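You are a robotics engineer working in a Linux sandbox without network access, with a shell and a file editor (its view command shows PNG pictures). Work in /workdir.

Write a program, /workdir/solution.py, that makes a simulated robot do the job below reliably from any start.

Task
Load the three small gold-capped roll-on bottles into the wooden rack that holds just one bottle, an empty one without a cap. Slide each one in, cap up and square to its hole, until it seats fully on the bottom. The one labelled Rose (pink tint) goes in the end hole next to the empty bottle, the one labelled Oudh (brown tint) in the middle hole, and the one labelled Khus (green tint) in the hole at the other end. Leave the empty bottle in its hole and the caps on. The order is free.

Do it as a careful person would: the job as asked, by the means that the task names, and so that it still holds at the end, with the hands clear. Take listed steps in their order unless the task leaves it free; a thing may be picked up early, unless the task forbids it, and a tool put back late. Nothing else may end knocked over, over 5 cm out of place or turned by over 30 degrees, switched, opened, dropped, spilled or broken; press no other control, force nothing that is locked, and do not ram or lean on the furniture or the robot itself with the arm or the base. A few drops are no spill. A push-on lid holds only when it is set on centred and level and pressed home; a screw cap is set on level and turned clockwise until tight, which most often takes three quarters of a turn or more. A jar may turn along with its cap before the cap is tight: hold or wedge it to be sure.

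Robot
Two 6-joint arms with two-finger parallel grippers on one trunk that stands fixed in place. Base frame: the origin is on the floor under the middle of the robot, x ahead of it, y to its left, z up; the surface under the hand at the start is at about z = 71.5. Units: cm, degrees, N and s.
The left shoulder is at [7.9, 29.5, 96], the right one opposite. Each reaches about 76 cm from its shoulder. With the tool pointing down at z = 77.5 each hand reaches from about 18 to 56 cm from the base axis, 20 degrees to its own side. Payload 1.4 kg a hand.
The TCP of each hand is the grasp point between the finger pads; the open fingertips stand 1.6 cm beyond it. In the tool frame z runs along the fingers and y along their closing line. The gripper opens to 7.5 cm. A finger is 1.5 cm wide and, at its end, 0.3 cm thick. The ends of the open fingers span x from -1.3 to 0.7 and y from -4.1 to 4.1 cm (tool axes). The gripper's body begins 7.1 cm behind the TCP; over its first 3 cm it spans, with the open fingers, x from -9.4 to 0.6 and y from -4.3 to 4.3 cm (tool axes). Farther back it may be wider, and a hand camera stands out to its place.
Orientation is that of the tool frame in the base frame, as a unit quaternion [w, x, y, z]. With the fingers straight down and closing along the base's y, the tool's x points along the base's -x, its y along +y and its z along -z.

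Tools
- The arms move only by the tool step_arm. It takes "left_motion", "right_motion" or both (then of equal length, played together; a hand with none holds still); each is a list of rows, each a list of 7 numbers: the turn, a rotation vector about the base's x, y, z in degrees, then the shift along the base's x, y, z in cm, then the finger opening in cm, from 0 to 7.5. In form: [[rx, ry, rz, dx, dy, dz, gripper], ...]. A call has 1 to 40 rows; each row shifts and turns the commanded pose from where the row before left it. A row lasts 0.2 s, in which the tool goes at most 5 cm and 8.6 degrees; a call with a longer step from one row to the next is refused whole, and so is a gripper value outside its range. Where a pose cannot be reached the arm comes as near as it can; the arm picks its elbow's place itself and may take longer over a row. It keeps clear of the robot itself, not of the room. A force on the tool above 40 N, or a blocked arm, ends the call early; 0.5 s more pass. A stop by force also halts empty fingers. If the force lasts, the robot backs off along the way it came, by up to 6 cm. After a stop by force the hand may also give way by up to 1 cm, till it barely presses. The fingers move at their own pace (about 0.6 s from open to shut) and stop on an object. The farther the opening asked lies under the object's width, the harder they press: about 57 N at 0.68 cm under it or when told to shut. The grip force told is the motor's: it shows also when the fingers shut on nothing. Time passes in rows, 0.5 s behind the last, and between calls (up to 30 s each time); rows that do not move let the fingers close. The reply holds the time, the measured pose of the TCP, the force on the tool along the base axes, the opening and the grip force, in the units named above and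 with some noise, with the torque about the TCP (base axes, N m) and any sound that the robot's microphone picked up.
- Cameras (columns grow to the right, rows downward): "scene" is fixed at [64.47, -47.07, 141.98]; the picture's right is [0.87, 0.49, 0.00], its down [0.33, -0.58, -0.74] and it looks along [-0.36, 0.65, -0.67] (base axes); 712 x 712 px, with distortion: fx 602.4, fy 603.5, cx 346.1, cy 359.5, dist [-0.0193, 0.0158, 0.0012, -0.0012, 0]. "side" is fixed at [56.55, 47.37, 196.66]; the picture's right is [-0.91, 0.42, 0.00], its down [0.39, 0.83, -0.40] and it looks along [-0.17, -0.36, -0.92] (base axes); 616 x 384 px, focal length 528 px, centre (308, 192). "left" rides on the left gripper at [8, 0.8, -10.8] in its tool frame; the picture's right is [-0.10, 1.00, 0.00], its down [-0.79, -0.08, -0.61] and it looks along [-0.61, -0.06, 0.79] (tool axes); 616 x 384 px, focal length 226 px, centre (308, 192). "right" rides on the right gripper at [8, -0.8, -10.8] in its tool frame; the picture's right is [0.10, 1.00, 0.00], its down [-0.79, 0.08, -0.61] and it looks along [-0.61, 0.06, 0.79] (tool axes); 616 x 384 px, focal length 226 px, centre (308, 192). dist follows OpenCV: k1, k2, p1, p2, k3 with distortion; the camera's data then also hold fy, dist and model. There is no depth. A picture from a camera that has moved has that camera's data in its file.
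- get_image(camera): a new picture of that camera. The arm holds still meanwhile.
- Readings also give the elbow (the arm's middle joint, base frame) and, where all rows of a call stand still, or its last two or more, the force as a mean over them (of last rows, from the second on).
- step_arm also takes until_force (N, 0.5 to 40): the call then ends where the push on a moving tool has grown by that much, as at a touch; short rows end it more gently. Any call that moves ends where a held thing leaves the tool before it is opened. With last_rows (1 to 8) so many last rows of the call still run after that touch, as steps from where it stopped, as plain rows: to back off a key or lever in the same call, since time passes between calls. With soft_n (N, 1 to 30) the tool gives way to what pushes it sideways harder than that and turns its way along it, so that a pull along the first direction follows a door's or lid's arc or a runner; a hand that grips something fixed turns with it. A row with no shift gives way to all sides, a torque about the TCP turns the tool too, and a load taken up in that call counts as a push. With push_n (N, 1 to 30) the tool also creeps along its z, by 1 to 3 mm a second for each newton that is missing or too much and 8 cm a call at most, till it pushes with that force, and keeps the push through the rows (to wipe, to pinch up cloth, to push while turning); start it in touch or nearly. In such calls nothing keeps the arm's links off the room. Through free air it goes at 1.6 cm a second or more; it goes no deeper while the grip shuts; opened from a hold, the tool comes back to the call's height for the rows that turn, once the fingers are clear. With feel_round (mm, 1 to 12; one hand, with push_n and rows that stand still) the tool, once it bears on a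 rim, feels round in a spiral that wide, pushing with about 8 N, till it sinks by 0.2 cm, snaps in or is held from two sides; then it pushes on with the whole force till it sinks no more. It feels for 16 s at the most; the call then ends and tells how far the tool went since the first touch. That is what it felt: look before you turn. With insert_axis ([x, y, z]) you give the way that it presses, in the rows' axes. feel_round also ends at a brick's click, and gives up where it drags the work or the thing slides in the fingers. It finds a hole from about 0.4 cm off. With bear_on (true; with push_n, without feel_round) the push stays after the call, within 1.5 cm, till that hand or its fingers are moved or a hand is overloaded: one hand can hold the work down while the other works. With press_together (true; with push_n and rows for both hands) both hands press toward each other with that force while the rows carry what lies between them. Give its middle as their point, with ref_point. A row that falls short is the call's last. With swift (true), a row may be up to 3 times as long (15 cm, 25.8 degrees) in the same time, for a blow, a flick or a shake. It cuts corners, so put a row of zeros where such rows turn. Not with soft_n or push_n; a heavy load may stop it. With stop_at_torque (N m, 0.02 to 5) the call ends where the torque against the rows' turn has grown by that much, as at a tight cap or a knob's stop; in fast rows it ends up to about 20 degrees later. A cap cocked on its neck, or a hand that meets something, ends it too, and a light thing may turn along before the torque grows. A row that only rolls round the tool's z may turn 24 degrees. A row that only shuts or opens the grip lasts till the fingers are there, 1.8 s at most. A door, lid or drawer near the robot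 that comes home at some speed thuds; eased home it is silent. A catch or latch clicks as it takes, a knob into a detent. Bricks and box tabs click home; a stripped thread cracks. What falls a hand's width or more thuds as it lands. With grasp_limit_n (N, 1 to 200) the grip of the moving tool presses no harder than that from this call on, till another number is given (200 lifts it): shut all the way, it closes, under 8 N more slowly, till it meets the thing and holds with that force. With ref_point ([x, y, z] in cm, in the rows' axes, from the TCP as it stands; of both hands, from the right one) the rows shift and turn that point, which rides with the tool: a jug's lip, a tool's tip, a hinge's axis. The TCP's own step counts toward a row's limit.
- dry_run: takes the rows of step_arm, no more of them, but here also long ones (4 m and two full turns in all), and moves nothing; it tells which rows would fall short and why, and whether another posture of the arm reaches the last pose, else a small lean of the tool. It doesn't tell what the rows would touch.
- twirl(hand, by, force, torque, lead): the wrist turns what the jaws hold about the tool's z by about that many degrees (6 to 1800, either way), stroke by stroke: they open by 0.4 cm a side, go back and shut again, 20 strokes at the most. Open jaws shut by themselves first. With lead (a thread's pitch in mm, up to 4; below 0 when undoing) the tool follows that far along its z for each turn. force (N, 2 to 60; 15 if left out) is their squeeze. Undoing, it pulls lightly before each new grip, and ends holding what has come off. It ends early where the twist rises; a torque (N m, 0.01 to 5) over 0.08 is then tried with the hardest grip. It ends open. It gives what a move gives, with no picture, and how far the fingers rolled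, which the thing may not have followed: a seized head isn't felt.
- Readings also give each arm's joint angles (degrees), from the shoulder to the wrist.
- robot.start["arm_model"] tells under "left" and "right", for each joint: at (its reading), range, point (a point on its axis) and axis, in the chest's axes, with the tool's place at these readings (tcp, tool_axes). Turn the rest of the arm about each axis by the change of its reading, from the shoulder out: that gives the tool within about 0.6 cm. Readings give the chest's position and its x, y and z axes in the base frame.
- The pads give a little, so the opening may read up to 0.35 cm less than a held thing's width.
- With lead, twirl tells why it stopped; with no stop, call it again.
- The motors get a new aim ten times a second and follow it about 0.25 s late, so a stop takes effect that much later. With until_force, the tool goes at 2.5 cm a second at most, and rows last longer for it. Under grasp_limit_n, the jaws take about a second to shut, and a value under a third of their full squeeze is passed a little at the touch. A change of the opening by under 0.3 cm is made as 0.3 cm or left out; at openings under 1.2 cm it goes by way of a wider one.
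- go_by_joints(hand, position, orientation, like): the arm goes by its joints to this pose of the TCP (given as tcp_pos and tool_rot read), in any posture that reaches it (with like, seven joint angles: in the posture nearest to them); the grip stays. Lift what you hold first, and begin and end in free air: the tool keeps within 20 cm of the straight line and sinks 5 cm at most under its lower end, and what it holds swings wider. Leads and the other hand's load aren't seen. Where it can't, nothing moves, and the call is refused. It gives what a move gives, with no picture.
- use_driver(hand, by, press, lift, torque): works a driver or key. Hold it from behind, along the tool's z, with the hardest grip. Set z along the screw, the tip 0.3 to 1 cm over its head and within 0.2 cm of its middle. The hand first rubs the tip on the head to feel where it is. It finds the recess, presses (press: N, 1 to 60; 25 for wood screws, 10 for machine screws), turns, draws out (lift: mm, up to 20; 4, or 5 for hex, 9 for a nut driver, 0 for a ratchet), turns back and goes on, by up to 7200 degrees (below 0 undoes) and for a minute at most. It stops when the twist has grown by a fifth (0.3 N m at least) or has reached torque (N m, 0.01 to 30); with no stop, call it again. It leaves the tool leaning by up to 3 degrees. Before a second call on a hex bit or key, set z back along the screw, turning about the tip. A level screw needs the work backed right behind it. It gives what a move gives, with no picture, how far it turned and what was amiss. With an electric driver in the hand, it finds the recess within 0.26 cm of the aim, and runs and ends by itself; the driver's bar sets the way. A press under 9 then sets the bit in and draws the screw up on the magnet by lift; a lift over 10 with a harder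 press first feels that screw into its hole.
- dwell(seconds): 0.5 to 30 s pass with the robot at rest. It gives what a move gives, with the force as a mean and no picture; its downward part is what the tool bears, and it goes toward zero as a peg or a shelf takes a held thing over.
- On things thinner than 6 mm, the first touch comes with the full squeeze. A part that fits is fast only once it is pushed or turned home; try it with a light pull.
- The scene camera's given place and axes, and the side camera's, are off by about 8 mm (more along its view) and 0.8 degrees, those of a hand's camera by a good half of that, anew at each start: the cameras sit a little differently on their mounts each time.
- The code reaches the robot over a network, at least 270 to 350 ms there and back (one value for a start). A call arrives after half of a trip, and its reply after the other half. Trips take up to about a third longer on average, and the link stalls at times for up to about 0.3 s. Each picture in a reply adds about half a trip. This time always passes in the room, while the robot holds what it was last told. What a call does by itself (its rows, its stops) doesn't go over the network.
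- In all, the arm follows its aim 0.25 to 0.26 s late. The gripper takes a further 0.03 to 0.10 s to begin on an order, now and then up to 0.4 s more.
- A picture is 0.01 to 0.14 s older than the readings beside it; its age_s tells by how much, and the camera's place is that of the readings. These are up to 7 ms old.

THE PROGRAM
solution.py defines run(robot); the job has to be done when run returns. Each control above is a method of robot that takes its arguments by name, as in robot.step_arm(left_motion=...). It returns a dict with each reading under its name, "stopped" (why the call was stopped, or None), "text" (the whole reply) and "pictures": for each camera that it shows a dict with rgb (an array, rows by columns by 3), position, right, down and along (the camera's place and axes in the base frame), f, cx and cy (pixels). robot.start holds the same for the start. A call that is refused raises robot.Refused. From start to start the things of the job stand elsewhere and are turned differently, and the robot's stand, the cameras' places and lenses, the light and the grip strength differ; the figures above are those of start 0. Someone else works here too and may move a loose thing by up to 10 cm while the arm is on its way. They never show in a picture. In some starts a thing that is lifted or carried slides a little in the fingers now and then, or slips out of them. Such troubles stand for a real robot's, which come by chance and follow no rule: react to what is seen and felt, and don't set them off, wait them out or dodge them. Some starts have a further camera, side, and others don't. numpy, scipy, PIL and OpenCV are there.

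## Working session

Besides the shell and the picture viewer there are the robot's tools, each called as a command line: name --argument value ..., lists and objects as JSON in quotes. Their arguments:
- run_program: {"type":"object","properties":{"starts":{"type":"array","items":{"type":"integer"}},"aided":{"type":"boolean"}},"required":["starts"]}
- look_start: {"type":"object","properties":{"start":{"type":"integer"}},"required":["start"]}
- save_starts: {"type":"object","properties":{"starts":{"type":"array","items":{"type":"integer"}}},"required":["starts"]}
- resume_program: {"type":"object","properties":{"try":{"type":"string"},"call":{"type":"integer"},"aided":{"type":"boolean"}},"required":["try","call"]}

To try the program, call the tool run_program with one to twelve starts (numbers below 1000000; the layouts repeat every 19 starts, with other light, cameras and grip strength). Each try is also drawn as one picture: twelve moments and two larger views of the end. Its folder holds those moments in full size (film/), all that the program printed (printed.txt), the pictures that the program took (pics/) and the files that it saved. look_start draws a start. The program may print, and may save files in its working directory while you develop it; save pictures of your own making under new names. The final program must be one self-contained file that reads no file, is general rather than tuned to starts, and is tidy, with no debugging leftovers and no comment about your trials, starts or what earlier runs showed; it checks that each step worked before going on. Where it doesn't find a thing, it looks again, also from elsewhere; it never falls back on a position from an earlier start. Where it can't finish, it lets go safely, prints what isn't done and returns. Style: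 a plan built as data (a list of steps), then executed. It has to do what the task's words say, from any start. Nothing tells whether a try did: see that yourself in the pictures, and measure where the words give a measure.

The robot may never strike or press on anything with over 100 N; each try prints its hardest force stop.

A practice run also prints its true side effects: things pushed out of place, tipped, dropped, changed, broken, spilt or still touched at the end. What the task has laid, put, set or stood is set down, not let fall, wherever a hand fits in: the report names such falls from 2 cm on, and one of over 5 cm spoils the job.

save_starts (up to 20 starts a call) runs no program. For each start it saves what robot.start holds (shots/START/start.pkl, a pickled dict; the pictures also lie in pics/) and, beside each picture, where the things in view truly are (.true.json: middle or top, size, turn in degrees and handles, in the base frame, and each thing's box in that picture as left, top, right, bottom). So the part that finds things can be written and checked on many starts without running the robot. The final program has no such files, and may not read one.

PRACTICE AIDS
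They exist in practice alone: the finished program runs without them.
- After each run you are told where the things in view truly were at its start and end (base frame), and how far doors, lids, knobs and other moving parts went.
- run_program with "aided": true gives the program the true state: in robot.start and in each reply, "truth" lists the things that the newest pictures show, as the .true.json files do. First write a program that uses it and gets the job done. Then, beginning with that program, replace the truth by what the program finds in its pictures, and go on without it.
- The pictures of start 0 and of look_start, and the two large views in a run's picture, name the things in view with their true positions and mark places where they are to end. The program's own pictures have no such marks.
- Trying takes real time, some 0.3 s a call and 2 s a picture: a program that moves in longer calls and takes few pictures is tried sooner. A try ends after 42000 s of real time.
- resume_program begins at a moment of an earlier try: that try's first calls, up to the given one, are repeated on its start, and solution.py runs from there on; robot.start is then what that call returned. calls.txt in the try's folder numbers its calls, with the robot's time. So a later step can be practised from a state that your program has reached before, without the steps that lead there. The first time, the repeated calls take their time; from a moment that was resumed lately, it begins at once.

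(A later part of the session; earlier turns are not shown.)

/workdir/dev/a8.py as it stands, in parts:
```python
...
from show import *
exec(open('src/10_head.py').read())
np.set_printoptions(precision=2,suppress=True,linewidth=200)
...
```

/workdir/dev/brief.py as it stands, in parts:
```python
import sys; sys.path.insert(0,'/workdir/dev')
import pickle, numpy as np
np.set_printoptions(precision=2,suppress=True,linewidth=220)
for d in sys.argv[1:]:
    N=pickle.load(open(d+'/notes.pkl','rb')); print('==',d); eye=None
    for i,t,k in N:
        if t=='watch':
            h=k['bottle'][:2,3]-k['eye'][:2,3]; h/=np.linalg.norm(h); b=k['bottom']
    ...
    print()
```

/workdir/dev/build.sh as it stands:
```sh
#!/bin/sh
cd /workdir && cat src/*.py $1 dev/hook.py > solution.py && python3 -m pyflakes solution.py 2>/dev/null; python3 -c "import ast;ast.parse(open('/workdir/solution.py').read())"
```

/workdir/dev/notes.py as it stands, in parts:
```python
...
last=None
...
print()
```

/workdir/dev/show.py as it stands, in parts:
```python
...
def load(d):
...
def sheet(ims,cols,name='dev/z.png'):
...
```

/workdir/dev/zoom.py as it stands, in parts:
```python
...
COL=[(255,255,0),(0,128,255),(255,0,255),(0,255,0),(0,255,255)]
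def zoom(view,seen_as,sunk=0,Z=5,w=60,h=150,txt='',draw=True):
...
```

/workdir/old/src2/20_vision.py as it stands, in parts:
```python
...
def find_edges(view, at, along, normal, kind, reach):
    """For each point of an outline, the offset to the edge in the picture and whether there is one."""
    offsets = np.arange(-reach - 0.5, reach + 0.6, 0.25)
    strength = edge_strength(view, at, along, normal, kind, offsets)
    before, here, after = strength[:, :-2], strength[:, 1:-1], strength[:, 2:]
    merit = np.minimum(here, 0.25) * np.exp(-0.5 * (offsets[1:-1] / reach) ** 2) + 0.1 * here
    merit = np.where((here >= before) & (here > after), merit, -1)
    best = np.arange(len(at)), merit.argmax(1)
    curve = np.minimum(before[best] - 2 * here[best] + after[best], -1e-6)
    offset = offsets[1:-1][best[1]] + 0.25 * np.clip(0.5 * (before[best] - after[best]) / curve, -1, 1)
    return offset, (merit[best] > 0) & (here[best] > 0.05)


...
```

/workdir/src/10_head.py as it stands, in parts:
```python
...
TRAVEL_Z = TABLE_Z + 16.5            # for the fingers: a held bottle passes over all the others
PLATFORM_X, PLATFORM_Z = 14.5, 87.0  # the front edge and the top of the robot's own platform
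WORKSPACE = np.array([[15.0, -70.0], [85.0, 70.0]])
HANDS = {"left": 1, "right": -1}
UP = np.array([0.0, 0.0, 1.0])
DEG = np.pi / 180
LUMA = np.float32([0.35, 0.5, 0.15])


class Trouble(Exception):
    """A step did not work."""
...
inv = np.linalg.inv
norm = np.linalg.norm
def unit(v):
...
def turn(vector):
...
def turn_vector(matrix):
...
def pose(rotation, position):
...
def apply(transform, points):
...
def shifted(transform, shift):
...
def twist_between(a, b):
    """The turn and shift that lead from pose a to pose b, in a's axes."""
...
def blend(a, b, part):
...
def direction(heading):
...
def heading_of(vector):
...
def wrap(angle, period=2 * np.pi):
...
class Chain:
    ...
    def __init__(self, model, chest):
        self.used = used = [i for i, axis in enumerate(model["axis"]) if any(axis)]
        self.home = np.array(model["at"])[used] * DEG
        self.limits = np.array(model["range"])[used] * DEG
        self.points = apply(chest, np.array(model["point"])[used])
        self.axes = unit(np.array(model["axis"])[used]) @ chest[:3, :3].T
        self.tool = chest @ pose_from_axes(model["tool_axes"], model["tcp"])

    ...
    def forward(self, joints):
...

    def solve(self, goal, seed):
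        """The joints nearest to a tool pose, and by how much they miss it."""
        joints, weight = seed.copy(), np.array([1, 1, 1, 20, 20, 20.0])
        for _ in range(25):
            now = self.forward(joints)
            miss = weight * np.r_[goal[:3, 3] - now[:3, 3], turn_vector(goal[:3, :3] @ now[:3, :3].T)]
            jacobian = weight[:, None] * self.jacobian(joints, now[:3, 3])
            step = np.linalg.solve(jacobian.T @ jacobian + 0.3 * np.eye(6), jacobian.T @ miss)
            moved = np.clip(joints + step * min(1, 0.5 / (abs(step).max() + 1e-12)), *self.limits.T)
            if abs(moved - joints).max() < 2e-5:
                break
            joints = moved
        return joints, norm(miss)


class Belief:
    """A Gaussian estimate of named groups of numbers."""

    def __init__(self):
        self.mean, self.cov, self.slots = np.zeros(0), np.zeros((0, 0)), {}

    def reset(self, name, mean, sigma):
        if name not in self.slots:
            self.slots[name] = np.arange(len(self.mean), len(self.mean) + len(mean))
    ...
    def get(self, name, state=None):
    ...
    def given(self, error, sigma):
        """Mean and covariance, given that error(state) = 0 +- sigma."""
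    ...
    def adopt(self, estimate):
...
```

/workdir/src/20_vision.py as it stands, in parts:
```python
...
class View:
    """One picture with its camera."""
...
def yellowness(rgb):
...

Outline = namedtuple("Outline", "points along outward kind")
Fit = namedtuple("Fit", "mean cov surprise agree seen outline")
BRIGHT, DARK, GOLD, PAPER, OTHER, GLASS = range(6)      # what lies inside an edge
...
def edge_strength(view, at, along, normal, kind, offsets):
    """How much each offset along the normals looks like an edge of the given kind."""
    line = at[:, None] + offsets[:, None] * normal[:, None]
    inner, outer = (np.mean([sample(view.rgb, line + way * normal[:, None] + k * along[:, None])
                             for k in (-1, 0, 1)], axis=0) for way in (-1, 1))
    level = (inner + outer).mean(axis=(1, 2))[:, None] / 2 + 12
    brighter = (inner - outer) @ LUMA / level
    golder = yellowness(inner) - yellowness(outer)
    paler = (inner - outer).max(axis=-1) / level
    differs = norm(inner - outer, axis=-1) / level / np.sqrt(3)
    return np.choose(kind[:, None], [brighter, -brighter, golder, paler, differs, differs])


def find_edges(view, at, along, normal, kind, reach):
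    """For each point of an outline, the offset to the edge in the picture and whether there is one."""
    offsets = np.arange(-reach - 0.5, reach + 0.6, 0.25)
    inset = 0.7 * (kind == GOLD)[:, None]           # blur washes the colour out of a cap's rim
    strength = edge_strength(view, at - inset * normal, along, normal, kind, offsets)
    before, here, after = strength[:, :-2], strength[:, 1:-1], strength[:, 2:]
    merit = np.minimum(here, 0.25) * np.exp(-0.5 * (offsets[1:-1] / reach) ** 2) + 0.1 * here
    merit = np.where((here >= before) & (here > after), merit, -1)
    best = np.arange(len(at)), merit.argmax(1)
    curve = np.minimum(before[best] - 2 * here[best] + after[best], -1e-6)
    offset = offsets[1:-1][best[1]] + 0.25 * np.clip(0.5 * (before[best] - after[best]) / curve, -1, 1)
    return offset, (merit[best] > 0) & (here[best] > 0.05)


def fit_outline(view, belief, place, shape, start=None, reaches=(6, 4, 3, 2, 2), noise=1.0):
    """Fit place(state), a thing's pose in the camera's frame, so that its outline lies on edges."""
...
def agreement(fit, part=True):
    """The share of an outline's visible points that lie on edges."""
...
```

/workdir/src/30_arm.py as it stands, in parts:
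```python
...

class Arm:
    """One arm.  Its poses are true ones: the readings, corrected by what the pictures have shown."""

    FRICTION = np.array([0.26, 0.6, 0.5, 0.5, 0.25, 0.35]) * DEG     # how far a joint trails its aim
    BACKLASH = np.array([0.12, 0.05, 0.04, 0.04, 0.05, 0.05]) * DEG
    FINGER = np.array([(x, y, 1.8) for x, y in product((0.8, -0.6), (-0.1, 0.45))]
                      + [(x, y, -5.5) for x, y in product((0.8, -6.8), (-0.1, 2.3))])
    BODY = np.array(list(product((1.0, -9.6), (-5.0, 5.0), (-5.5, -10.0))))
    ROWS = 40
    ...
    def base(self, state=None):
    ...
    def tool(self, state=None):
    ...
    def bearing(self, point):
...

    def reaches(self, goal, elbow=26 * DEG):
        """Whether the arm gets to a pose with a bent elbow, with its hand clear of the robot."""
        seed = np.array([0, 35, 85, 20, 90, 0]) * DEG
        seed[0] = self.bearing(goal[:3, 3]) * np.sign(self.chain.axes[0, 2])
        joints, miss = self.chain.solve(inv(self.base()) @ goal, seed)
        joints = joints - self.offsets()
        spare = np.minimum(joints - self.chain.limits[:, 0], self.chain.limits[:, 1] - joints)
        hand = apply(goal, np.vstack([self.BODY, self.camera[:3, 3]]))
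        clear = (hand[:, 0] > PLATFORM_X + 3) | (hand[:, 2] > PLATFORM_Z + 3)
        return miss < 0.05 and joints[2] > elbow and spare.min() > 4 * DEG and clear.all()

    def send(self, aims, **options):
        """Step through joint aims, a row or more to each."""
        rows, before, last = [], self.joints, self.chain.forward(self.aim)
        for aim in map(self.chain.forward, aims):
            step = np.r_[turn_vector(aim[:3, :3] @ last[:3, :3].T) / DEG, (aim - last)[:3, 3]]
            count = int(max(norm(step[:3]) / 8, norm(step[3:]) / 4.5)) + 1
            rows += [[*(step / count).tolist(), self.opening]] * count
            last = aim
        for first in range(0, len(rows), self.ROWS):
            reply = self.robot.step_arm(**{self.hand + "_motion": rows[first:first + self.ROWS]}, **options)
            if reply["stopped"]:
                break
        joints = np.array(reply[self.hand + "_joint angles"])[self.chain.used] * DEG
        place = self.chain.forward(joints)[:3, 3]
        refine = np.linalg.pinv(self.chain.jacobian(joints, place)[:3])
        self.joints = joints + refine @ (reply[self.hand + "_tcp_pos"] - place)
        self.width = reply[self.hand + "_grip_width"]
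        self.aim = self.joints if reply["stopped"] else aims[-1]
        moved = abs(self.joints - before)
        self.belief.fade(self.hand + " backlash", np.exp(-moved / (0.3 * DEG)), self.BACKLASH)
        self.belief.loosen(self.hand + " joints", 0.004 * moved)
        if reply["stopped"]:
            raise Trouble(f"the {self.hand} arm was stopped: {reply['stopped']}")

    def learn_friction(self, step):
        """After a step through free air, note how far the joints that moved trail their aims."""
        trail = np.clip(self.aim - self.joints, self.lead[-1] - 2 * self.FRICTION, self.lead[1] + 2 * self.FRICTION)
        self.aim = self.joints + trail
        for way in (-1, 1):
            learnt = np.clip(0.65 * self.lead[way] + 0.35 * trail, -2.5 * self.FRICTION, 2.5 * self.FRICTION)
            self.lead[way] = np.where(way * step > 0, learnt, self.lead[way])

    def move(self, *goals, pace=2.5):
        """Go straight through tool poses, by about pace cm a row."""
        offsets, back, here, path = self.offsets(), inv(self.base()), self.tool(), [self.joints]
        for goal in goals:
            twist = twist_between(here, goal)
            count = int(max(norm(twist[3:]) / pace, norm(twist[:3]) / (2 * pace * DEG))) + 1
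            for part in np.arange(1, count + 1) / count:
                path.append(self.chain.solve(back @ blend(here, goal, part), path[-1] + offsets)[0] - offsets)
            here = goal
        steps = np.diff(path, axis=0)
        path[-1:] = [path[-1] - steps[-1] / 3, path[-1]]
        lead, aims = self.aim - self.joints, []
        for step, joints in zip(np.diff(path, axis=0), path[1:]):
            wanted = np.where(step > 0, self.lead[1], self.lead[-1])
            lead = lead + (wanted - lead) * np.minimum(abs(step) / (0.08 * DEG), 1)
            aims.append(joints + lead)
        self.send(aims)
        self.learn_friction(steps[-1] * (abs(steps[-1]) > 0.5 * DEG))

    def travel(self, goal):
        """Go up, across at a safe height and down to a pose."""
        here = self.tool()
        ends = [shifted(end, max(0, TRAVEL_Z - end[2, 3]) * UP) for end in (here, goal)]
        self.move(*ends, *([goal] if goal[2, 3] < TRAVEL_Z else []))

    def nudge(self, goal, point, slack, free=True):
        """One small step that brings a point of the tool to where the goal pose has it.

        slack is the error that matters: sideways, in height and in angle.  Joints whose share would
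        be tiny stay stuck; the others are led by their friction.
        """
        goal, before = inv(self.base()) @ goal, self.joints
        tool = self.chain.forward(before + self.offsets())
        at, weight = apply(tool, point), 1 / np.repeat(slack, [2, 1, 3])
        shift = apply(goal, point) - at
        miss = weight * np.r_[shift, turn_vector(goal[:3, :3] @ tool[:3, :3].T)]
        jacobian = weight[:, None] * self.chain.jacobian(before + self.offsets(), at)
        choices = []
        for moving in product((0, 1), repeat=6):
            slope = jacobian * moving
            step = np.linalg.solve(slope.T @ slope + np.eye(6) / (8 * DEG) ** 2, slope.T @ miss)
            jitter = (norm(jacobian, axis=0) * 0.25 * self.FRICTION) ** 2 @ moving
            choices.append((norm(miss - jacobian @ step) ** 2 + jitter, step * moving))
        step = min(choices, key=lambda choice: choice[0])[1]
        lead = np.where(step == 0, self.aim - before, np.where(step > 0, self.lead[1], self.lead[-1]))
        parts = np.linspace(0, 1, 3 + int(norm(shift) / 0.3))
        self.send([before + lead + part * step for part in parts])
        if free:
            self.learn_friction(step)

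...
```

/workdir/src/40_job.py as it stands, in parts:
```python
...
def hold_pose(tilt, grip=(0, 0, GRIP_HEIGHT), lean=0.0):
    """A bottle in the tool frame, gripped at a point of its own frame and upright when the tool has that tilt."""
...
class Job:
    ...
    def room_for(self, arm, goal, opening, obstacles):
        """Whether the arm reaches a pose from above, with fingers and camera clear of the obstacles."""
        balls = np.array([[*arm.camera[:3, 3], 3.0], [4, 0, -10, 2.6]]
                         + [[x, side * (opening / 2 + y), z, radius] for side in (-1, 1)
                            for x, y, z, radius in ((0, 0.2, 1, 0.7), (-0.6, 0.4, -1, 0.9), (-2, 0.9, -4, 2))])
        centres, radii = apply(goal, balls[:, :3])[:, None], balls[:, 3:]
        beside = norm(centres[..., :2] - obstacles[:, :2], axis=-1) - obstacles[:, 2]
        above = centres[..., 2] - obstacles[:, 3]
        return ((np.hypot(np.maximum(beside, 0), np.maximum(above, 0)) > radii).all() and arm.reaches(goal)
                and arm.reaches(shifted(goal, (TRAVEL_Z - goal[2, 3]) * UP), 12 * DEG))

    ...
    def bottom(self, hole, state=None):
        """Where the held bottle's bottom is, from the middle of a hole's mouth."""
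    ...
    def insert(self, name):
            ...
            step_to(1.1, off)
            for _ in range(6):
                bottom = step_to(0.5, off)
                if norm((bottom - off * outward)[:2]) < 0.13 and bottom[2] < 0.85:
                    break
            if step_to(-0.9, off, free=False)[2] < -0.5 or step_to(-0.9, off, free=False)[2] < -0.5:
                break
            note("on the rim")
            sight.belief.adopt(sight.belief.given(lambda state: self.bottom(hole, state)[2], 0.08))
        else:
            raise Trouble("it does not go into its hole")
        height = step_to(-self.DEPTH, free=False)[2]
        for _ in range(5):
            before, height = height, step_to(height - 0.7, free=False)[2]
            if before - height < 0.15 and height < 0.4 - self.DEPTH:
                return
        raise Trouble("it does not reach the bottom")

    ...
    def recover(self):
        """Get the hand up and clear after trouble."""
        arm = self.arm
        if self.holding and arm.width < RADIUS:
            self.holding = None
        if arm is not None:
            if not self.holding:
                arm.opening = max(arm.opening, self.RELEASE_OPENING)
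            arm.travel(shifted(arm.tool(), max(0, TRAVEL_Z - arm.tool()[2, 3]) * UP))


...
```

```bash
cd /workdir && python3 - <<'E'
def sub(f,a,b):
    s=open(f).read(); assert s.count(a)==1,(f,a,s.count(a)); open(f,'w').write(s.replace(a,b))
def between(f,a,b,new):
    s=open(f).read(); i=s.index(a); j=s.index(b,i); open(f,'w').write(s[:i]+new+s[j:])
H,V,A,J='src/10_head.py','src/20_vision.py','src/30_arm.py','src/40_job.py'
between(H,"    def solve(self, goal, seed):","class Belief",'''    def solve(self, goal, seed):
        """The joints nearest to a tool pose, and by how much they miss it."""
        weight = np.array([1, 1, 1, 20, 20, 20.0])

        def missed(joints):
            now = self.forward(joints)
            return now[:3, 3], weight * np.r_[goal[:3, 3] - now[:3, 3], turn_vector(goal[:3, :3] @ now[:3, :3].T)]

        joints, damping, (place, miss) = seed, 1.0, missed(seed)
        for _ in range(40):
            jacobian = weight[:, None] * self.jacobian(joints, place)
            step = np.linalg.solve(jacobian.T @ jacobian + damping * np.eye(6), jacobian.T @ miss)
            trial = np.clip(joints + step * min(1, 0.4 / (abs(step).max() + 1e-12)), *self.limits.T)
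            if abs(trial - joints).max() < 2e-5:
                break
            if norm(missed(trial)[1]) < norm(miss):
                joints, damping, (place, miss) = trial, max(damping / 3, 0.05), missed(trial)
            else:
                damping *= 10
        return joints, norm(miss)


''')
sub(H,"        self.points = apply(chest","        self.limits[ELBOW, 0] = STRAIGHT_ELBOW\n        self.points = apply(chest")
sub(H,"PLATFORM_X, PLATFORM_Z = 14.5, 87.0  # the front edge and the top of the robot's own platform\n",
      "NEAR_BODY = 27.0                     # nearer than this, the hand may meet the robot's own platform\n")
sub(H,"DEG = np.pi / 180\n","DEG = np.pi / 180\nELBOW, STRAIGHT_ELBOW = 2, 16 * DEG\n")
between(A,"    def reaches(self","    def send(self",'''    def reaches(self, goal):
        """Whether the arm gets to a pose from above, with room to spare in its joints and to the robot's body."""
        joints, readings = np.array([0, 35, 85, 20, 90, 0]) * DEG, []
        joints[0] = self.bearing(goal[:3, 3]) * np.sign(self.chain.axes[0, 2])
        for place, bend in ((goal, 10 * DEG), (raised(goal), 3 * DEG)):
            joints, miss = self.chain.solve(inv(self.base()) @ place, joints)
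            reading = joints - self.offsets()
            spare = np.minimum(reading - self.chain.limits[:, 0], self.chain.limits[:, 1] - reading)
            if miss > 0.05 or np.delete(spare, ELBOW).min() < 4 * DEG or joints[ELBOW] < STRAIGHT_ELBOW + bend:
                return False
            readings.append(shifted(self.chain.forward(reading), [-1.5, 0, -1]))
        if apply(goal, np.vstack([self.BODY, self.camera[:3, 3]]))[:, 0].min() > NEAR_BODY:
            return True
        way = [self.chain.forward(self.aim), *readings[::-1]]
        rows = [[*row_between(a, b), self.opening] for a, b in zip(way, way[1:])]
        return "robot's body" not in self.robot.dry_run(**{self.hand + "_motion": rows})["text"]

''')
sub(A,'''            step = np.r_[turn_vector(aim[:3, :3] @ last[:3, :3].T) / DEG, (aim - last)[:3, 3]]
''','''            step = np.array(row_between(last, aim))
''')
between(A,"    def learn_friction","    def nudge(self",'''    def learn_friction(self, step):
        """After a step through free air, note how far the joints that moved trail their aims."""
        for way in (-1, 1):
            news = np.clip(self.aim - self.joints - self.lead[way], -2 * self.FRICTION, 2 * self.FRICTION)
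            self.lead[way] = self.lead[way] + 0.35 * news * (way * step > 0)
            gap = np.clip(way * (self.lead[way] - self.lead[-way]), 0.5 * self.FRICTION, 5 * self.FRICTION)
            self.lead[-way] = self.lead[way] - way * gap

    def start_afresh(self):
        """Make the commanded pose the measured one: a stop or a row that falls short puts it off."""
        here = self.chain.forward(self.joints)
        self.robot.go_by_joints(hand=self.hand, position=here[:3, 3].tolist(),
                                orientation=np.roll(Rotation.from_matrix(here[:3, :3]).as_quat(), 1).tolist(),
                                like=np.insert(self.joints / DEG, ELBOW, 0).tolist())
        self.aim, self.lead = self.joints, {way: way * self.FRICTION for way in (-1, 1)}

    def move(self, *goals, pace=2.5):
        """Go straight through tool poses, by about pace cm a row."""
        offsets, back, here, path = self.offsets(), inv(self.base()), self.tool(), [self.joints]
        for goal in goals:
            twist = twist_between(here, goal)
            count = int(max(norm(twist[3:]) / pace, norm(twist[:3]) / (2 * pace * DEG))) + 1
            for part in np.arange(1, count + 1) / count:
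                joints, miss = self.chain.solve(back @ blend(here, goal, part), path[-1] + offsets)
                if miss > 2.5:
                    raise Trouble(f"the {self.hand} arm cannot go that way")
                path.append(joints - offsets)
            here = goal
        steps = np.diff(path, axis=0)
        path[-1:] = [path[-1] - steps[-1] / 3, path[-1]]
        lead, aims = self.aim - self.joints, []
        for step, joints in zip(np.diff(path, axis=0), path[1:]):
            wanted = np.where(step > 0, self.lead[1], self.lead[-1])
            lead = lead + (wanted - lead) * np.minimum(abs(step) / (0.08 * DEG), 1)
            aims.append(joints + lead)
        self.send(aims)
        self.learn_friction(steps[-1] * (abs(steps[-1]) > 0.5 * DEG))

    def travel(self, goal):
        """Go up, across at a safe height and down to a pose."""
        self.move(raised(self.tool()), raised(goal), *([goal] if goal[2, 3] < TRAVEL_Z else []))

''')
sub(A,"class Arm:",'''def raised(tool):
    return shifted(tool, max(0, TRAVEL_Z - tool[2, 3]) * UP)


def row_between(a, b):
    return [*(turn_vector(b[:3, :3] @ a[:3, :3].T) / DEG).tolist(), *(b - a)[:3, 3].tolist()]


class Arm:''')
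sub(J,'''        return ((np.hypot(np.maximum(beside, 0), np.maximum(above, 0)) > radii).all() and arm.reaches(goal)
                and arm.reaches(shifted(goal, (TRAVEL_Z - goal[2, 3]) * UP), 12 * DEG))''',
'''        return (np.hypot(np.maximum(beside, 0), np.maximum(above, 0)) > radii).all() and arm.reaches(goal)''')
sub(J,"            sight.belief.adopt(sight.belief.given(lambda state: self.bottom(hole, state)[2], 0.08))\n","")
sub(J,"            arm.travel(shifted(arm.tool(), max(0, TRAVEL_Z - arm.tool()[2, 3]) * UP))","            arm.move(raised(arm.tool()), pace=1.2)\n            arm.start_afresh()")
E
dev/build.sh
cat > dev/t3.py <<'E'
# offline: resting-bottle fits with feature variants
import sys,glob,os; sys.path.insert(0,'dev')
from show import *
import solution as S
from solution import *
np.set_printoptions(precision=2,suppress=True,linewidth=200)
if not os.path.exists('dev/rest.pkl'):
    D=[]
    for d in sorted(glob.glob('runs/00[678]*')):
        L,N=load(d); T0=L[0][2]['truth']; rk=[t for t in T0 if t['name']=='sales rack'][0]['centre']
        seated={i for i,t,k in N if t=='seated'}; rackok={i for i,t,k in N if t=='rack' and k['seen']>100 and k['agree']>.8}; done=set(); cnt={}
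        for i,t,k in N:
            if t=='bottle' and i not in seated and i not in done and k['width']>3:
                done.add(i); rel=k['bottle'][:3,3]-k['rack'][:3,3]; which=int(np.argmin([abs(norm(rel[:2])-x) for x in (17,27.2,36.9)]))
                cnt[which]=cnt.get(which,0)+1
                if cnt[which]>6: continue
                tru=None
                if i in rackok and which==0:
                    R=k['rack']; tru=R[:3,3]+turn(wrap(heading_of(R[:3,0])-np.pi/4,np.pi)*UP)@[12.02,12.02,-3.1]
                D.append((d[5:],i,which,list(L[i][2]['pictures'].values())[0],k['eye'],k['bottle'],k['rack'][2,3]-3.1,tru))
    pickle.dump(D,open('dev/rest.pkl','wb'))
D=pickle.load(open('dev/rest.pkl','rb'))
def fit(v,p):
    b=Belief(); b.reset('r',p,[.4,.4,.06])
    f=fit_outline(v,b,lambda s: inv(v.pose)@pose(np.eye(3),s),bottle_outline,noise=.7); return f
R={}; E=[]; NEG=[]
rng=np.random.default_rng(0)
for d,i,w,pic,eye,b,tz,tru in D:
    v=View(pic); v.pose=eye; p=np.r_[b[:2,3]+rng.normal(0,.15,2),tz]; f=fit(v,p)
    R.setdefault((d,w),[]).append([agreement(f)]+[agreement(f,f.outline.kind==k) for k in (GOLD,PAPER)]+[norm(f.mean[:2]-b[:2,3])])
    if tru is not None: h=unit((tru-eye[:3,3])*[1,1,0]); E.append([(f.mean-tru)@h,(f.mean-tru)[2]])
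    if i%3==0: NEG.append(agreement(fit(v,p+3*direction(rng.uniform(0,6.3)))))
for d in sorted({k[0] for k in R}): print(d,*[np.r_[np.min(R[d,w],0)[:3],np.max(R[d,w],0)[3]] for w in range(3) if (d,w) in R])
print('err',np.mean(E,0),np.std(E,0),'neg',np.sort(NEG)[-8:])
E
python3 dev/t3.py
python3 - <<'E'
def sub(f,a,b):
    s=open(f).read(); assert s.count(a)==1,(f,a,s.count(a)); open(f,'w').write(s.replace(a,b))
V='/workdir/src/20_vision.py'
sub(V,"""    inset = 0.7 * (kind == GOLD)[:, None]           # blur washes the colour out of a cap's rim
    strength = edge_strength(view, at - inset * normal, along, normal, kind, offsets)""","""    strength = edge_strength(view, at, along, normal, kind, offsets)""")
sub(V,"""    golder = yellowness(inner) - yellowness(outer)
    paler = (inner - outer).max(axis=-1) / level
    differs = norm(inner - outer, axis=-1) / level / np.sqrt(3)
""","""    differs = norm(inner - outer, axis=-1) / level / np.sqrt(3)
    golder = np.minimum(differs, 4 * (yellowness(inner) - yellowness(outer)))
    paler = np.maximum(brighter, redness(outer) - redness(inner))
""")
sub(V,"Outline = namedtuple",'''def redness(rgb):
    return np.log((rgb[..., 0] + 10) / (rgb[..., 1] + 10))


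Outline = namedtuple''')
E
cd /workdir; dev/build.sh; python3 dev/t3.py
```

```text
006_start0 [0.79 0.71 0.79 0.16] [0.75 0.57 1.   0.12] [0.7  0.81 0.5  0.25]
007_start1 [0.87 0.86 1.   0.14] [0.86 0.81 1.   0.13] [0.78 0.9  0.93 0.1 ]
007_start12 [0.84 0.76 0.93 0.17] [0.76 0.62 0.93 0.15] [0.7  0.62 0.5  0.15]
007_start17 [0.79 0.86 0.79 0.12] [0.86 0.81 0.86 0.09] [0.54 0.57 0.14 0.31]
007_start2 [0.87 0.76 1.   0.14] [0.79 0.81 0.93 0.14] [0.78 0.86 0.86 0.17]
007_start7 [0.84 0.81 0.93 0.12] [0.86 0.81 0.93 0.09] [0.82 0.76 0.86 0.1 ]
008_start17 [0.83 0.86 0.86 0.08] [0.83 0.81 0.93 0.04] [0.48 0.62 0.36 0.74]
008_start3 [0.81 0.86 0.64 0.14] [0.86 0.81 1.   0.08] [0.73 0.81 0.43 0.06]
008_start4 [0.76 0.76 0.93 0.06] [0.79 0.76 1.   0.08] [0.75 0.81 0.71 0.04]
008_start5 [0.57 0.38 0.71 0.13] [0.65 0.33 0.79 0.1 ] [0.44 0.29 0.5  0.1 ]
008_start6 [0.79 0.81 0.79 0.04] [0.84 0.81 1.   0.02] [0.77 0.81 0.57 0.05]
008_start7 [0.86 0.76 1.   0.07] [0.83 0.81 1.   0.04] [0.73 0.67 0.79 0.03]
008_start8 [0.84 0.86 0.93 0.06] [0.83 0.81 1.   0.03] [0.78 0.81 0.71 0.05]
008_start9 [0.81 0.9  1.   0.04] [0.21 0.19 0.21 0.07] [0.48 0.57 0.29 0.23]
err [0.01 0.01] [0.04 0.03] neg [0.37 0.37 0.38 0.38 0.43 0.44 0.45 0.51]
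006_start0 [0.81 0.76 0.71 0.16] [0.83 0.81 1.   0.13] [0.73 0.81 0.57 0.29]
007_start1 [0.84 0.76 1.   0.15] [0.86 0.86 1.   0.12] [0.73 0.67 1.   0.09]
007_start12 [0.86 0.81 1.   0.17] [0.78 0.81 0.93 0.16] [0.71 0.71 0.5  0.18]
007_start17 [0.73 0.62 0.71 0.12] [0.86 0.9  0.93 0.08] [0.68 0.86 0.5  0.41]
007_start2 [0.84 0.71 1.   0.16] [0.79 0.9  0.93 0.14] [0.71 0.76 0.86 0.17]
007_start7 [0.84 0.81 0.86 0.12] [0.81 0.76 0.93 0.09] [0.77 0.71 0.86 0.11]
008_start17 [0.78 0.67 0.86 0.1 ] [0.76 0.76 1.   0.04] [0.8  0.67 0.57 0.04]
008_start3 [0.79 0.76 0.64 0.15] [0.84 0.81 1.   0.08] [0.79 0.81 0.5  0.08]
008_start4 [0.78 0.62 0.93 0.05] [0.83 0.76 1.   0.05] [0.81 0.76 0.86 0.03]
008_start5 [0.73 0.76 0.71 0.13] [0.75 0.67 0.86 0.08] [0.63 0.57 0.64 0.11]
008_start6 [0.79 0.76 0.79 0.04] [0.78 0.76 1.   0.03] [0.76 0.81 0.79 0.04]
008_start7 [0.81 0.67 0.93 0.08] [0.78 0.71 1.   0.04] [0.71 0.48 0.93 0.04]
008_start8 [0.83 0.71 0.93 0.07] [0.83 0.81 1.   0.03] [0.78 0.9  0.57 0.05]
008_start9 [0.79 0.81 1.   0.05] [0.3  0.19 0.36 0.34] [0.48 0.43 0.57 0.27]
err [0.01 0.01] [0.04 0.03] neg [0.35 0.36 0.37 0.39 0.41 0.41 0.43 0.43]
```

```bash
cd /workdir && python3 dev/notes.py runs/008_start9 0 200 held,watch,rack | grep -E "bottle|trouble|slid" | cut -c1-400; python3 dev/brief.py runs/008_start9 runs/008_start3 runs/008_start6 runs/008_start8 runs/008_start17 runs/008_start5 | cut -c1-900
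```

```text
19 guess score=1.07 at=[65.   5.  71.5] axis=[0. 0. 1.] | bottle 0.90/63 [1.   0.9  1.   1.   0.71] s3.3 [64.74  5.12 71.46] | tint tint=[-0.17 -0.12] at=[64.74  5.12 71.46]
21 guess score=0.91 at=[56.5  0.  71.5] axis=[0. 0. 1.] | bottle 0.81/63 [1.   0.76 1.   1.   0.5 ] s3.4 [56.47  0.08 71.45] | tint tint=[-0.08 -0.5 ] at=[56.47  0.08 71.45]
23 guess score=1.05 at=[50.5 -9.5 71.5] axis=[0. 0. 1.] | bottle 0.81/63 [1.   0.9  1.   1.   0.29] s3.3 [50.38 -9.46 71.45] | tint tint=[ 0.26 -0.37] at=[50.38 -9.46 71.45]
25 bottle 0.79/63 [0.86 0.9  1.   1.   0.29] s3.1 [50.28 -9.37 71.39]
27 bottle 0.87/63 [0.71 0.95 1.   1.   0.64] s3.1 [50.23 -9.43 71.4 ]
29 bottle 0.95/56 [1.   1.   1.   0.   0.79] s2.8 [50.2  -9.45 71.4 ] | pick miss miss=[ 0.38 -0.02  0.38]
31 bottle 0.91/56 [0.86 0.95 1.   0.   0.79] s2.7 [50.2  -9.45 71.4 ] | pick miss miss=[0.24 0.02 0.11]
33 bottle 0.72/39 [0.   1.   1.   0.   0.57] s2.8 [50.17 -9.46 71.4 ]
68 bottle 0.94/50 [0.86 0.95 1.   1.   0.88] s2.3 [ 33.24 -26.71  72.43] | seated found=True at=[-0.01 -0.22 -2.2 ]
70 bottle 0.22/63 [0.   0.19 0.29 0.71 0.07] s3.0 [56.5   0.31 71.48] | guess score=0.96 at=[55.47 -0.42 71.5 ] axis=[0. 0. 1.] | bottle 0.95/63 [1.   0.9  1.   1.   0.93] s3.3 [55.1  -0.1  71.53] | tint tint=[-0.2  -0.77] at=[55.1  -0.1  71.53]
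72 bottle 0.83/63 [1.   0.81 1.   1.   0.5 ] s3.3 [55.1  -0.13 71.54]
74 bottle 0.81/63 [0.43 1.   1.   1.   0.43] s3.4 [55.11 -0.12 71.54] | pick miss miss=[-0.25  0.1   0.15]
76 bottle 0.86/37 [0.8  1.   1.   0.   0.67] s2.4 [55.11 -0.09 71.54]
78 slid match=0.91 slide=1.75 swing=0.0
119 bottle 0.88/50 [1.  0.9 1.  1.  0.5] s2.6 [ 38.42 -21.47  72.5 ] | seated found=True at=[ 0.06 -0.1  -2.16]
121 bottle 0.86/63 [1.   0.95 1.   1.   0.43] s3.2 [64.8   5.21 71.52]
123 bottle 0.48/63 [0.   0.33 0.57 0.57 0.79] s4.5 [64.97  5.25 71.52] | guess score=1.0 at=[65.8   4.71 71.5 ] axis=[0. 0. 1.] | bottle 0.84/63 [1.   1.   1.   1.   0.29] s2.9 [65.43  4.94 71.57] | tint tint=[-0.18 -0.02] at=[65.43  4.94 71.57]
125 bottle 0.84/56 [0.43 1.   1.   0.   0.64] s3.6 [65.49  4.99 71.57] | pick miss miss=[0.4 0.3 0.2]
127 bottle 0.86/56 [0.71 1.   1.   0.   0.57] s2.8 [65.48  4.97 71.57] | pick miss miss=[-0.59  0.19 -0.33]
129 bottle 0.86/56 [0.57 1.   1.   0.   0.64] s2.8 [65.49  4.97 71.57] | pick miss miss=[-0.69  0.23 -0.29]
131 bottle 0.86/56 [0.57 1.   1.   0.   0.64] s2.9 [65.51  5.   71.57] | pick miss miss=[-0.41  0.14 -0.21]
133 bottle 0.88/56 [0.86 1.   1.   0.   0.57] s2.8 [65.53  5.02 71.57] | pick miss miss=[-0.32  0.13 -0.16]
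135 bottle 0.79/56 [0.43 0.9  1.   0.   0.57] s2.9 [65.53  5.03 71.57] | pick miss miss=[-0.06  0.05  0.04]
137 bottle 0.77/39 [0.2  1.   1.   0.   0.64] s2.8 [65.53  5.07 71.57]
164 bottle 0.86/50 [0.71 0.95 1.   1.   0.5 ] s2.9 [ 43.6  -16.52  72.44] | seated found=True at=[ 0.06 -0.14 -2.21]
== runs/008_start9
pick [ 0.38 -0.02  0.38] pick [0.24 0.02 0.11] (37 -6.09 -0.54 6.65) (40 -0.04 -0.24 1.68) (42 -0.21 0.03 1.00) (44 0.18 -0.00 1.02) (46 -0.34 -0.00 -0.01) (48 -0.18 -0.04 0.74) (50 0.34 -0.12 0.17) (52 0.49 -0.08 0.05) RIM (54 0.56 -0.25 3.16) (56 -0.84 0.24 0.49) (58 -0.24 0.15 0.26) (60 -0.26 0.05 -0.76) (62 -0.32 0.07 -2.19) (64 0.10 -0.09 -2.22) SEATED True [-0.01 -0.22 -2.2 ]
pick [-0.25  0.1   0.15] SLID 78 1.75 0 m0.91 (80 -5.34 -0.42 7.01) (83 -0.52 -0.54 1.82) (85 -0.23 0.32 0.91) (87 -0.53 0.39 0.24) (89 -0.22 0.31 0.10) (91 0.17 0.21 0.74) (93 -0.04 0.13 0.57) (95 -0.28 0.18 0.41) (97 0.06 -0.08 0.83) (99 0.33 -0.14 0.08) (101 0.47 -0.12 0.08) RIM (103 -0.26 -0.22 1.71) (105 -0.43 0.20 1.07) (107 -0.12 0.15 0.62) (109 -0.20 0.13 0.24) (111 -0.29 0.12 -1.03) (113 -0.21 0.03 -2.19) (115 0.14 -0.06 -2.21) SEATED True [ 0.06 -0.1  -2.16]
pick [0.4 0.3 0.2] pick [-0.59  0.19 -0.33] pick [-0.69  0.23 -0.29] pick [-0.41  0.14 -0.21] pick [-0.32  0.13 -0.16] pick [-0.06  0.05  0.04] (141 -6.86 -0.32 7.63) (144 -0.22 -0.22 2.01) (146 -0.27 0.14 1.12) (148 -0.59 0.05 0.19) (150 -0.26 0.00 0.35) (152 -0.11 0.05 0.41) (154 -0.11 0.02 -0.84) (156 0.10 0.06 -1.97) (158 0.09 -0.05 -2.23) (160 0.19 -0.03 -2.24) SEATED True [ 0.06 -0.14 -2.21]

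== runs/008_start3
pick [ 0.03 -0.1   0.1 ] (35 -3.16 -0.10 6.86) (38 -0.25 -0.02 1.51) (40 -0.24 0.06 0.88) (42 -0.02 0.02 0.65) (44 -0.14 0.08 -1.25) (46 -0.19 0.10 -2.21) (48 -0.07 0.05 -2.22) SEATED True [ 0.06  0.03 -2.16]
pick [ 0.22 -0.27  0.2 ] pick [-0.2   0.31 -0.39] pick [-0.53  0.2  -0.3 ] pick [-0.17  0.01 -0.31] pick [-0.4   0.05 -0.26] pick [-0.28  0.04 -0.25] (75 -3.33 -0.04 6.95) (78 -0.29 -0.01 1.89) (80 -0.06 0.06 1.19) (82 -0.07 0.02 0.65) (84 -0.03 0.00 -0.72) (86 0.14 -0.06 -1.93) (88 0.13 -0.02 -2.22) (90 0.12 -0.01 -2.22) SEATED True [ 0.05 -0.1  -2.15]
pick [ 0.03 -0.03  0.05] (106 -3.40 -0.29 6.76) (109 -0.13 -0.04 1.80) (111 -0.36 0.15 0.55) (113 -0.05 0.03 0.46) (115 0.15 -0.12 0.07) (117 0.39 -0.25 0.07) RIM (119 -0.36 0.21 1.81) (121 -0.13 0.08 1.31) (123 0.14 -0.12 0.88) (125 -0.53 0.27 0.07) (127 -0.41 0.24 0.08) (129 -0.45 0.21 0.22) (131 0.03 -0.03 0.71) (133 -0.26 0.17 0.65) (135 -0.12 0.03 -0.81) (137 0.04 -0.02 -2.21) (139 0.05 -0.03 -2.23) SEATED True [ 0.01 -0.01 -2.13]

== runs/008_start6
pick [0.15 0.11 0.12] (35 -3.67 -0.19 6.68) (38 -0.18 -0.10 1.74) (40 -0.34 -0.00 0.93) (42 -0.58 0.05 0.08) (44 -0.16 0.12 0.25) (46 -0.24 0.17 -0.35) (48 -0.34 0.05 -1.28) (50 -0.14 0.01 -2.20) (52 0.12 0.00 -2.22) SEATED True [-0.    0.04 -2.16]
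pick [0.2  0.08 0.19] (68 -3.35 -0.13 6.64) (71 -0.29 0.03 1.74) (73 -0.50 -0.03 0.78) (75 -0.32 0.03 0.36) (77 -0.33 0.01 0.28) (79 -0.27 0.01 0.29) (81 0.07 -0.01 0.43) (83 -0.16 -0.04 0.39) (85 -0.04 0.04 -0.90) (87 0.07 -0.02 -2.22) (89 0.08 -0.02 -2.22) SEATED True [ 0.04 -0.03 -2.14]
pick [-0.11  0.06  0.1 ] (105 -4.50 -0.30 6.71) (108 -0.22 -0.01 1.80) (110 -0.22 -0.01 1.00) (112 -0.12 0.00 0.46) (114 -0.31 -0.02 -1.21) (116 -0.13 -0.02 -2.19) (118 0.04 0.01 -2.20) SEATED True [ 0.1   0.02 -2.15]

== runs/008_start8
pick [-0.14 -0.13 -0.01] pick [-0.14  0.13 -0.17] pick [-0.04 -0.02 -0.17] (39 -3.67 -0.30 6.62) (42 -0.25 -0.23 1.76) (44 -0.40 0.08 0.89) (46 -0.32 0.11 0.15) (48 -0.08 0.03 0.33) (50 -0.16 0.06 -0.87) (52 0.09 0.01 -2.21) (54 0.13 -0.08 -2.23) SEATED True [-0.06 -0.17 -2.16]
pick [0.04 0.13 0.02] pick [-0.12  0.05 -0.01] (72 -3.38 -0.35 6.81) (75 -0.33 -0.20 1.66) (77 -0.38 0.10 0.75) (79 -0.29 0.22 0.39) (81 -0.13 0.11 0.42) (83 0.06 0.02 -0.68) (85 0.00 -0.09 -2.20) (87 0.06 -0.09 -2.21) SEATED True [-0.   -0.08 -2.15]
pick [ 0.08 -0.12  0.09] (103 -3.31 -0.04 7.04) (106 -0.06 -0.10 1.71) (108 -0.57 0.06 0.73) (110 -0.30 0.01 0.37) (112 -0.14 0.03 0.33) (114 0.30 0.01 0.09) (116 0.58 0.02 0.08) RIM (118 -0.25 0.05 1.82) (120 0.07 0.06 1.27) (122 -0.25 -0.05 0.65) (124 -0.32 -0.03 -1.00) (126 -0.15 -0.02 -2.20) (128 0.10 -0.03 -2.21) SEATED True [ 0.02  0.04 -2.12]

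== runs/008_start17
pick [0.26 0.06 0.28] pick [0.08 0.03 0.01] (37 -3.13 -0.38 7.04) (40 -0.04 -0.07 1.92) (42 -0.26 -0.05 0.93) (44 -0.24 0.03 0.40) (46 -0.11 0.03 -0.91) (48 0.07 -0.01 -2.22) (50 0.13 -0.03 -2.24) SEATED True [-0.   -0.07 -2.15]
pick [0.2  0.01 0.21] (66 -3.42 -0.24 7.14) (69 0.08 -0.05 2.04) (71 -0.27 0.01 0.91) (73 0.01 0.08 0.66) (75 0.04 0.02 0.34) (77 -0.24 -0.05 0.29) (79 -0.03 -0.02 -0.77) (81 0.09 -0.01 -2.12) (83 0.09 -0.00 -2.21) SEATED True [ 0.02 -0.05 -2.12]
pick [-0.14  0.09 -0.04] SLID 99 0.50 0 m0.83 (99 -3.95 -0.53 6.52) (102 -0.11 0.08 1.64) (104 -0.40 0.07 0.91) (106 -0.16 -0.01 0.47) (108 -0.13 0.01 -0.79) (110 0.01 -0.00 -2.21) (112 0.07 -0.02 -2.24) SEATED True [ 0.06 -0.04 -2.12]

== runs/008_start5
pick [0.1  0.09 0.24] SLID 33 0.90 0 m0.96 SLID 35 0.25 0 m0.90 (35 -4.22 -0.59 6.61) (38 -0.26 -0.06 1.84) (40 -0.62 0.19 0.55) (42 -0.21 0.04 0.62) (44 0.05 -0.07 -0.64) (46 0.03 -0.03 -2.11) (48 0.20 -0.09 -2.21) SEATED True [ 0.05 -0.23 -2.2 ]
pick [0.07 0.08 0.24] (64 -3.64 -0.41 6.78) (67 -0.55 -0.16 1.59) (69 -0.15 0.02 1.06) (71 0.01 -0.01 0.64) (73 -0.21 -0.03 -0.92) (75 -0.10 0.04 -2.23) (77 -0.06 0.05 -2.24) SEATED True [-0.    0.09 -2.19]
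TROUBLE 83 it is not where it was
TROUBLE 90 it is not where it was
TROUBLE 97 it is not where it was
pick [0.1  0.02 0.36] pick [-0.42  0.26 -0.26] pick [-0.4   0.23 -0.34] pick [-0.49  0.27 -0.3 ] pick [-0.36  0.18 -0.16] TROUBLE 118 it is not where it was
```

```bash
cd /workdir && python3 - <<'E'
import sys,glob; sys.path.insert(0,'/workdir/dev')
from show import *
import zoom as Z, solution as S
np.set_printoptions(precision=2,suppress=True,linewidth=200)
L,N=load('runs/008_start9')
for i in (0,19,21,23,68,70,76,78,80,119,121,123,125):
    print(i,L[i][2].get('t'),[(t['centre'],t['tilt']) for t in L[i][2].get('truth',[]) if t['name'].startswith('labelled')])
Z.COL.append((255,255,255)); zs=[]
for i in (21,70,121,123):
    k=[q for j,u,q in N if j==i and u=='bottle'][0]
    zs.append(Z.zoom(S.View(L[i][2]['pictures']['left']),S.inv(k['eye'])@k['bottle'],txt=str(i),Z=4))
k=[q for j,u,q in N if j==78 and u=='held'][0]
zs.append(Z.zoom(S.View(L[78][2]['pictures']['left']),S.inv(k['mount'])@S.hold_pose(k['after'][3],k['after'][:3],k['after'][4]),txt='78',Z=4,w=100))
sheet(zs,5)
print([ (i,k['eye'][:3,3]) for i,t,k in N if t=='bottle' and i in (19,21,23,70,121,123,125)])
E
```

```text
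0 0.0 [([65.8, 4.9, 74.8], 0), ([56.6, 0.0, 74.8], 0), ([51.6, -9.2, 74.8], 0)]
19 None [([65.8, 4.9, 74.8], 0), ([56.6, 0.0, 74.8], 0), ([51.6, -9.2, 74.8], 0)]
21 None [([65.8, 4.9, 74.8], 0), ([56.6, 0.0, 74.8], 0), ([51.6, -9.2, 74.8], 0)]
23 None [([65.8, 4.9, 74.8], 0), ([56.6, 0.0, 74.8], 0), ([51.6, -9.2, 74.8], 0)]
68 None [([65.8, 4.9, 74.8], 0), ([56.6, 0.0, 74.8], 0), ([34.5, -26.6, 75.6], 0)]
70 None [([65.8, 4.9, 74.8], 0), ([56.6, 0.0, 74.8], 0), ([34.5, -26.6, 75.6], 0)]
76 None [([65.8, 4.9, 74.8], 0), ([56.6, 0.0, 74.8], 1), ([34.5, -26.6, 75.6], 0)]
78 None [([65.8, 4.9, 74.8], 0), ([56.9, -0.2, 75.5], 1), ([34.5, -26.6, 75.6], 0)]
80 None [([65.8, 4.9, 74.8], 0), ([35.7, -17.7, 84.8], 0), ([34.5, -26.6, 75.6], 0)]
119 None [([65.8, 4.9, 74.8], 0), ([39.7, -21.4, 75.6], 0), ([34.6, -26.7, 75.6], 0)]
121 None [([65.8, 4.9, 74.8], 0), ([39.7, -21.4, 75.6], 0), ([34.6, -26.7, 75.6], 0)]
123 None [([65.8, 4.9, 74.8], 0), ([39.7, -21.4, 75.6], 0), ([34.6, -26.7, 75.6], 0)]
125 None [([65.8, 4.9, 74.8], 0), ([39.7, -21.4, 75.6], 0), ([34.6, -26.7, 75.6], 0)]
[(19, array([49.26, 13.23, 90.52])), (21, array([44.75,  8.53, 93.31])), (23, array([40.33,  2.57, 91.95])), (70, array([45.28, 11.55, 89.63])), (70, array([45.32, 11.55, 89.63])), (121, array([53.5 , 17.26, 87.71])), (123, array([55.71, 15.51, 84.41])), (123, array([55.78, 15.6 , 84.25])), (125, array([56.36, 15.25, 81.16]))]
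```

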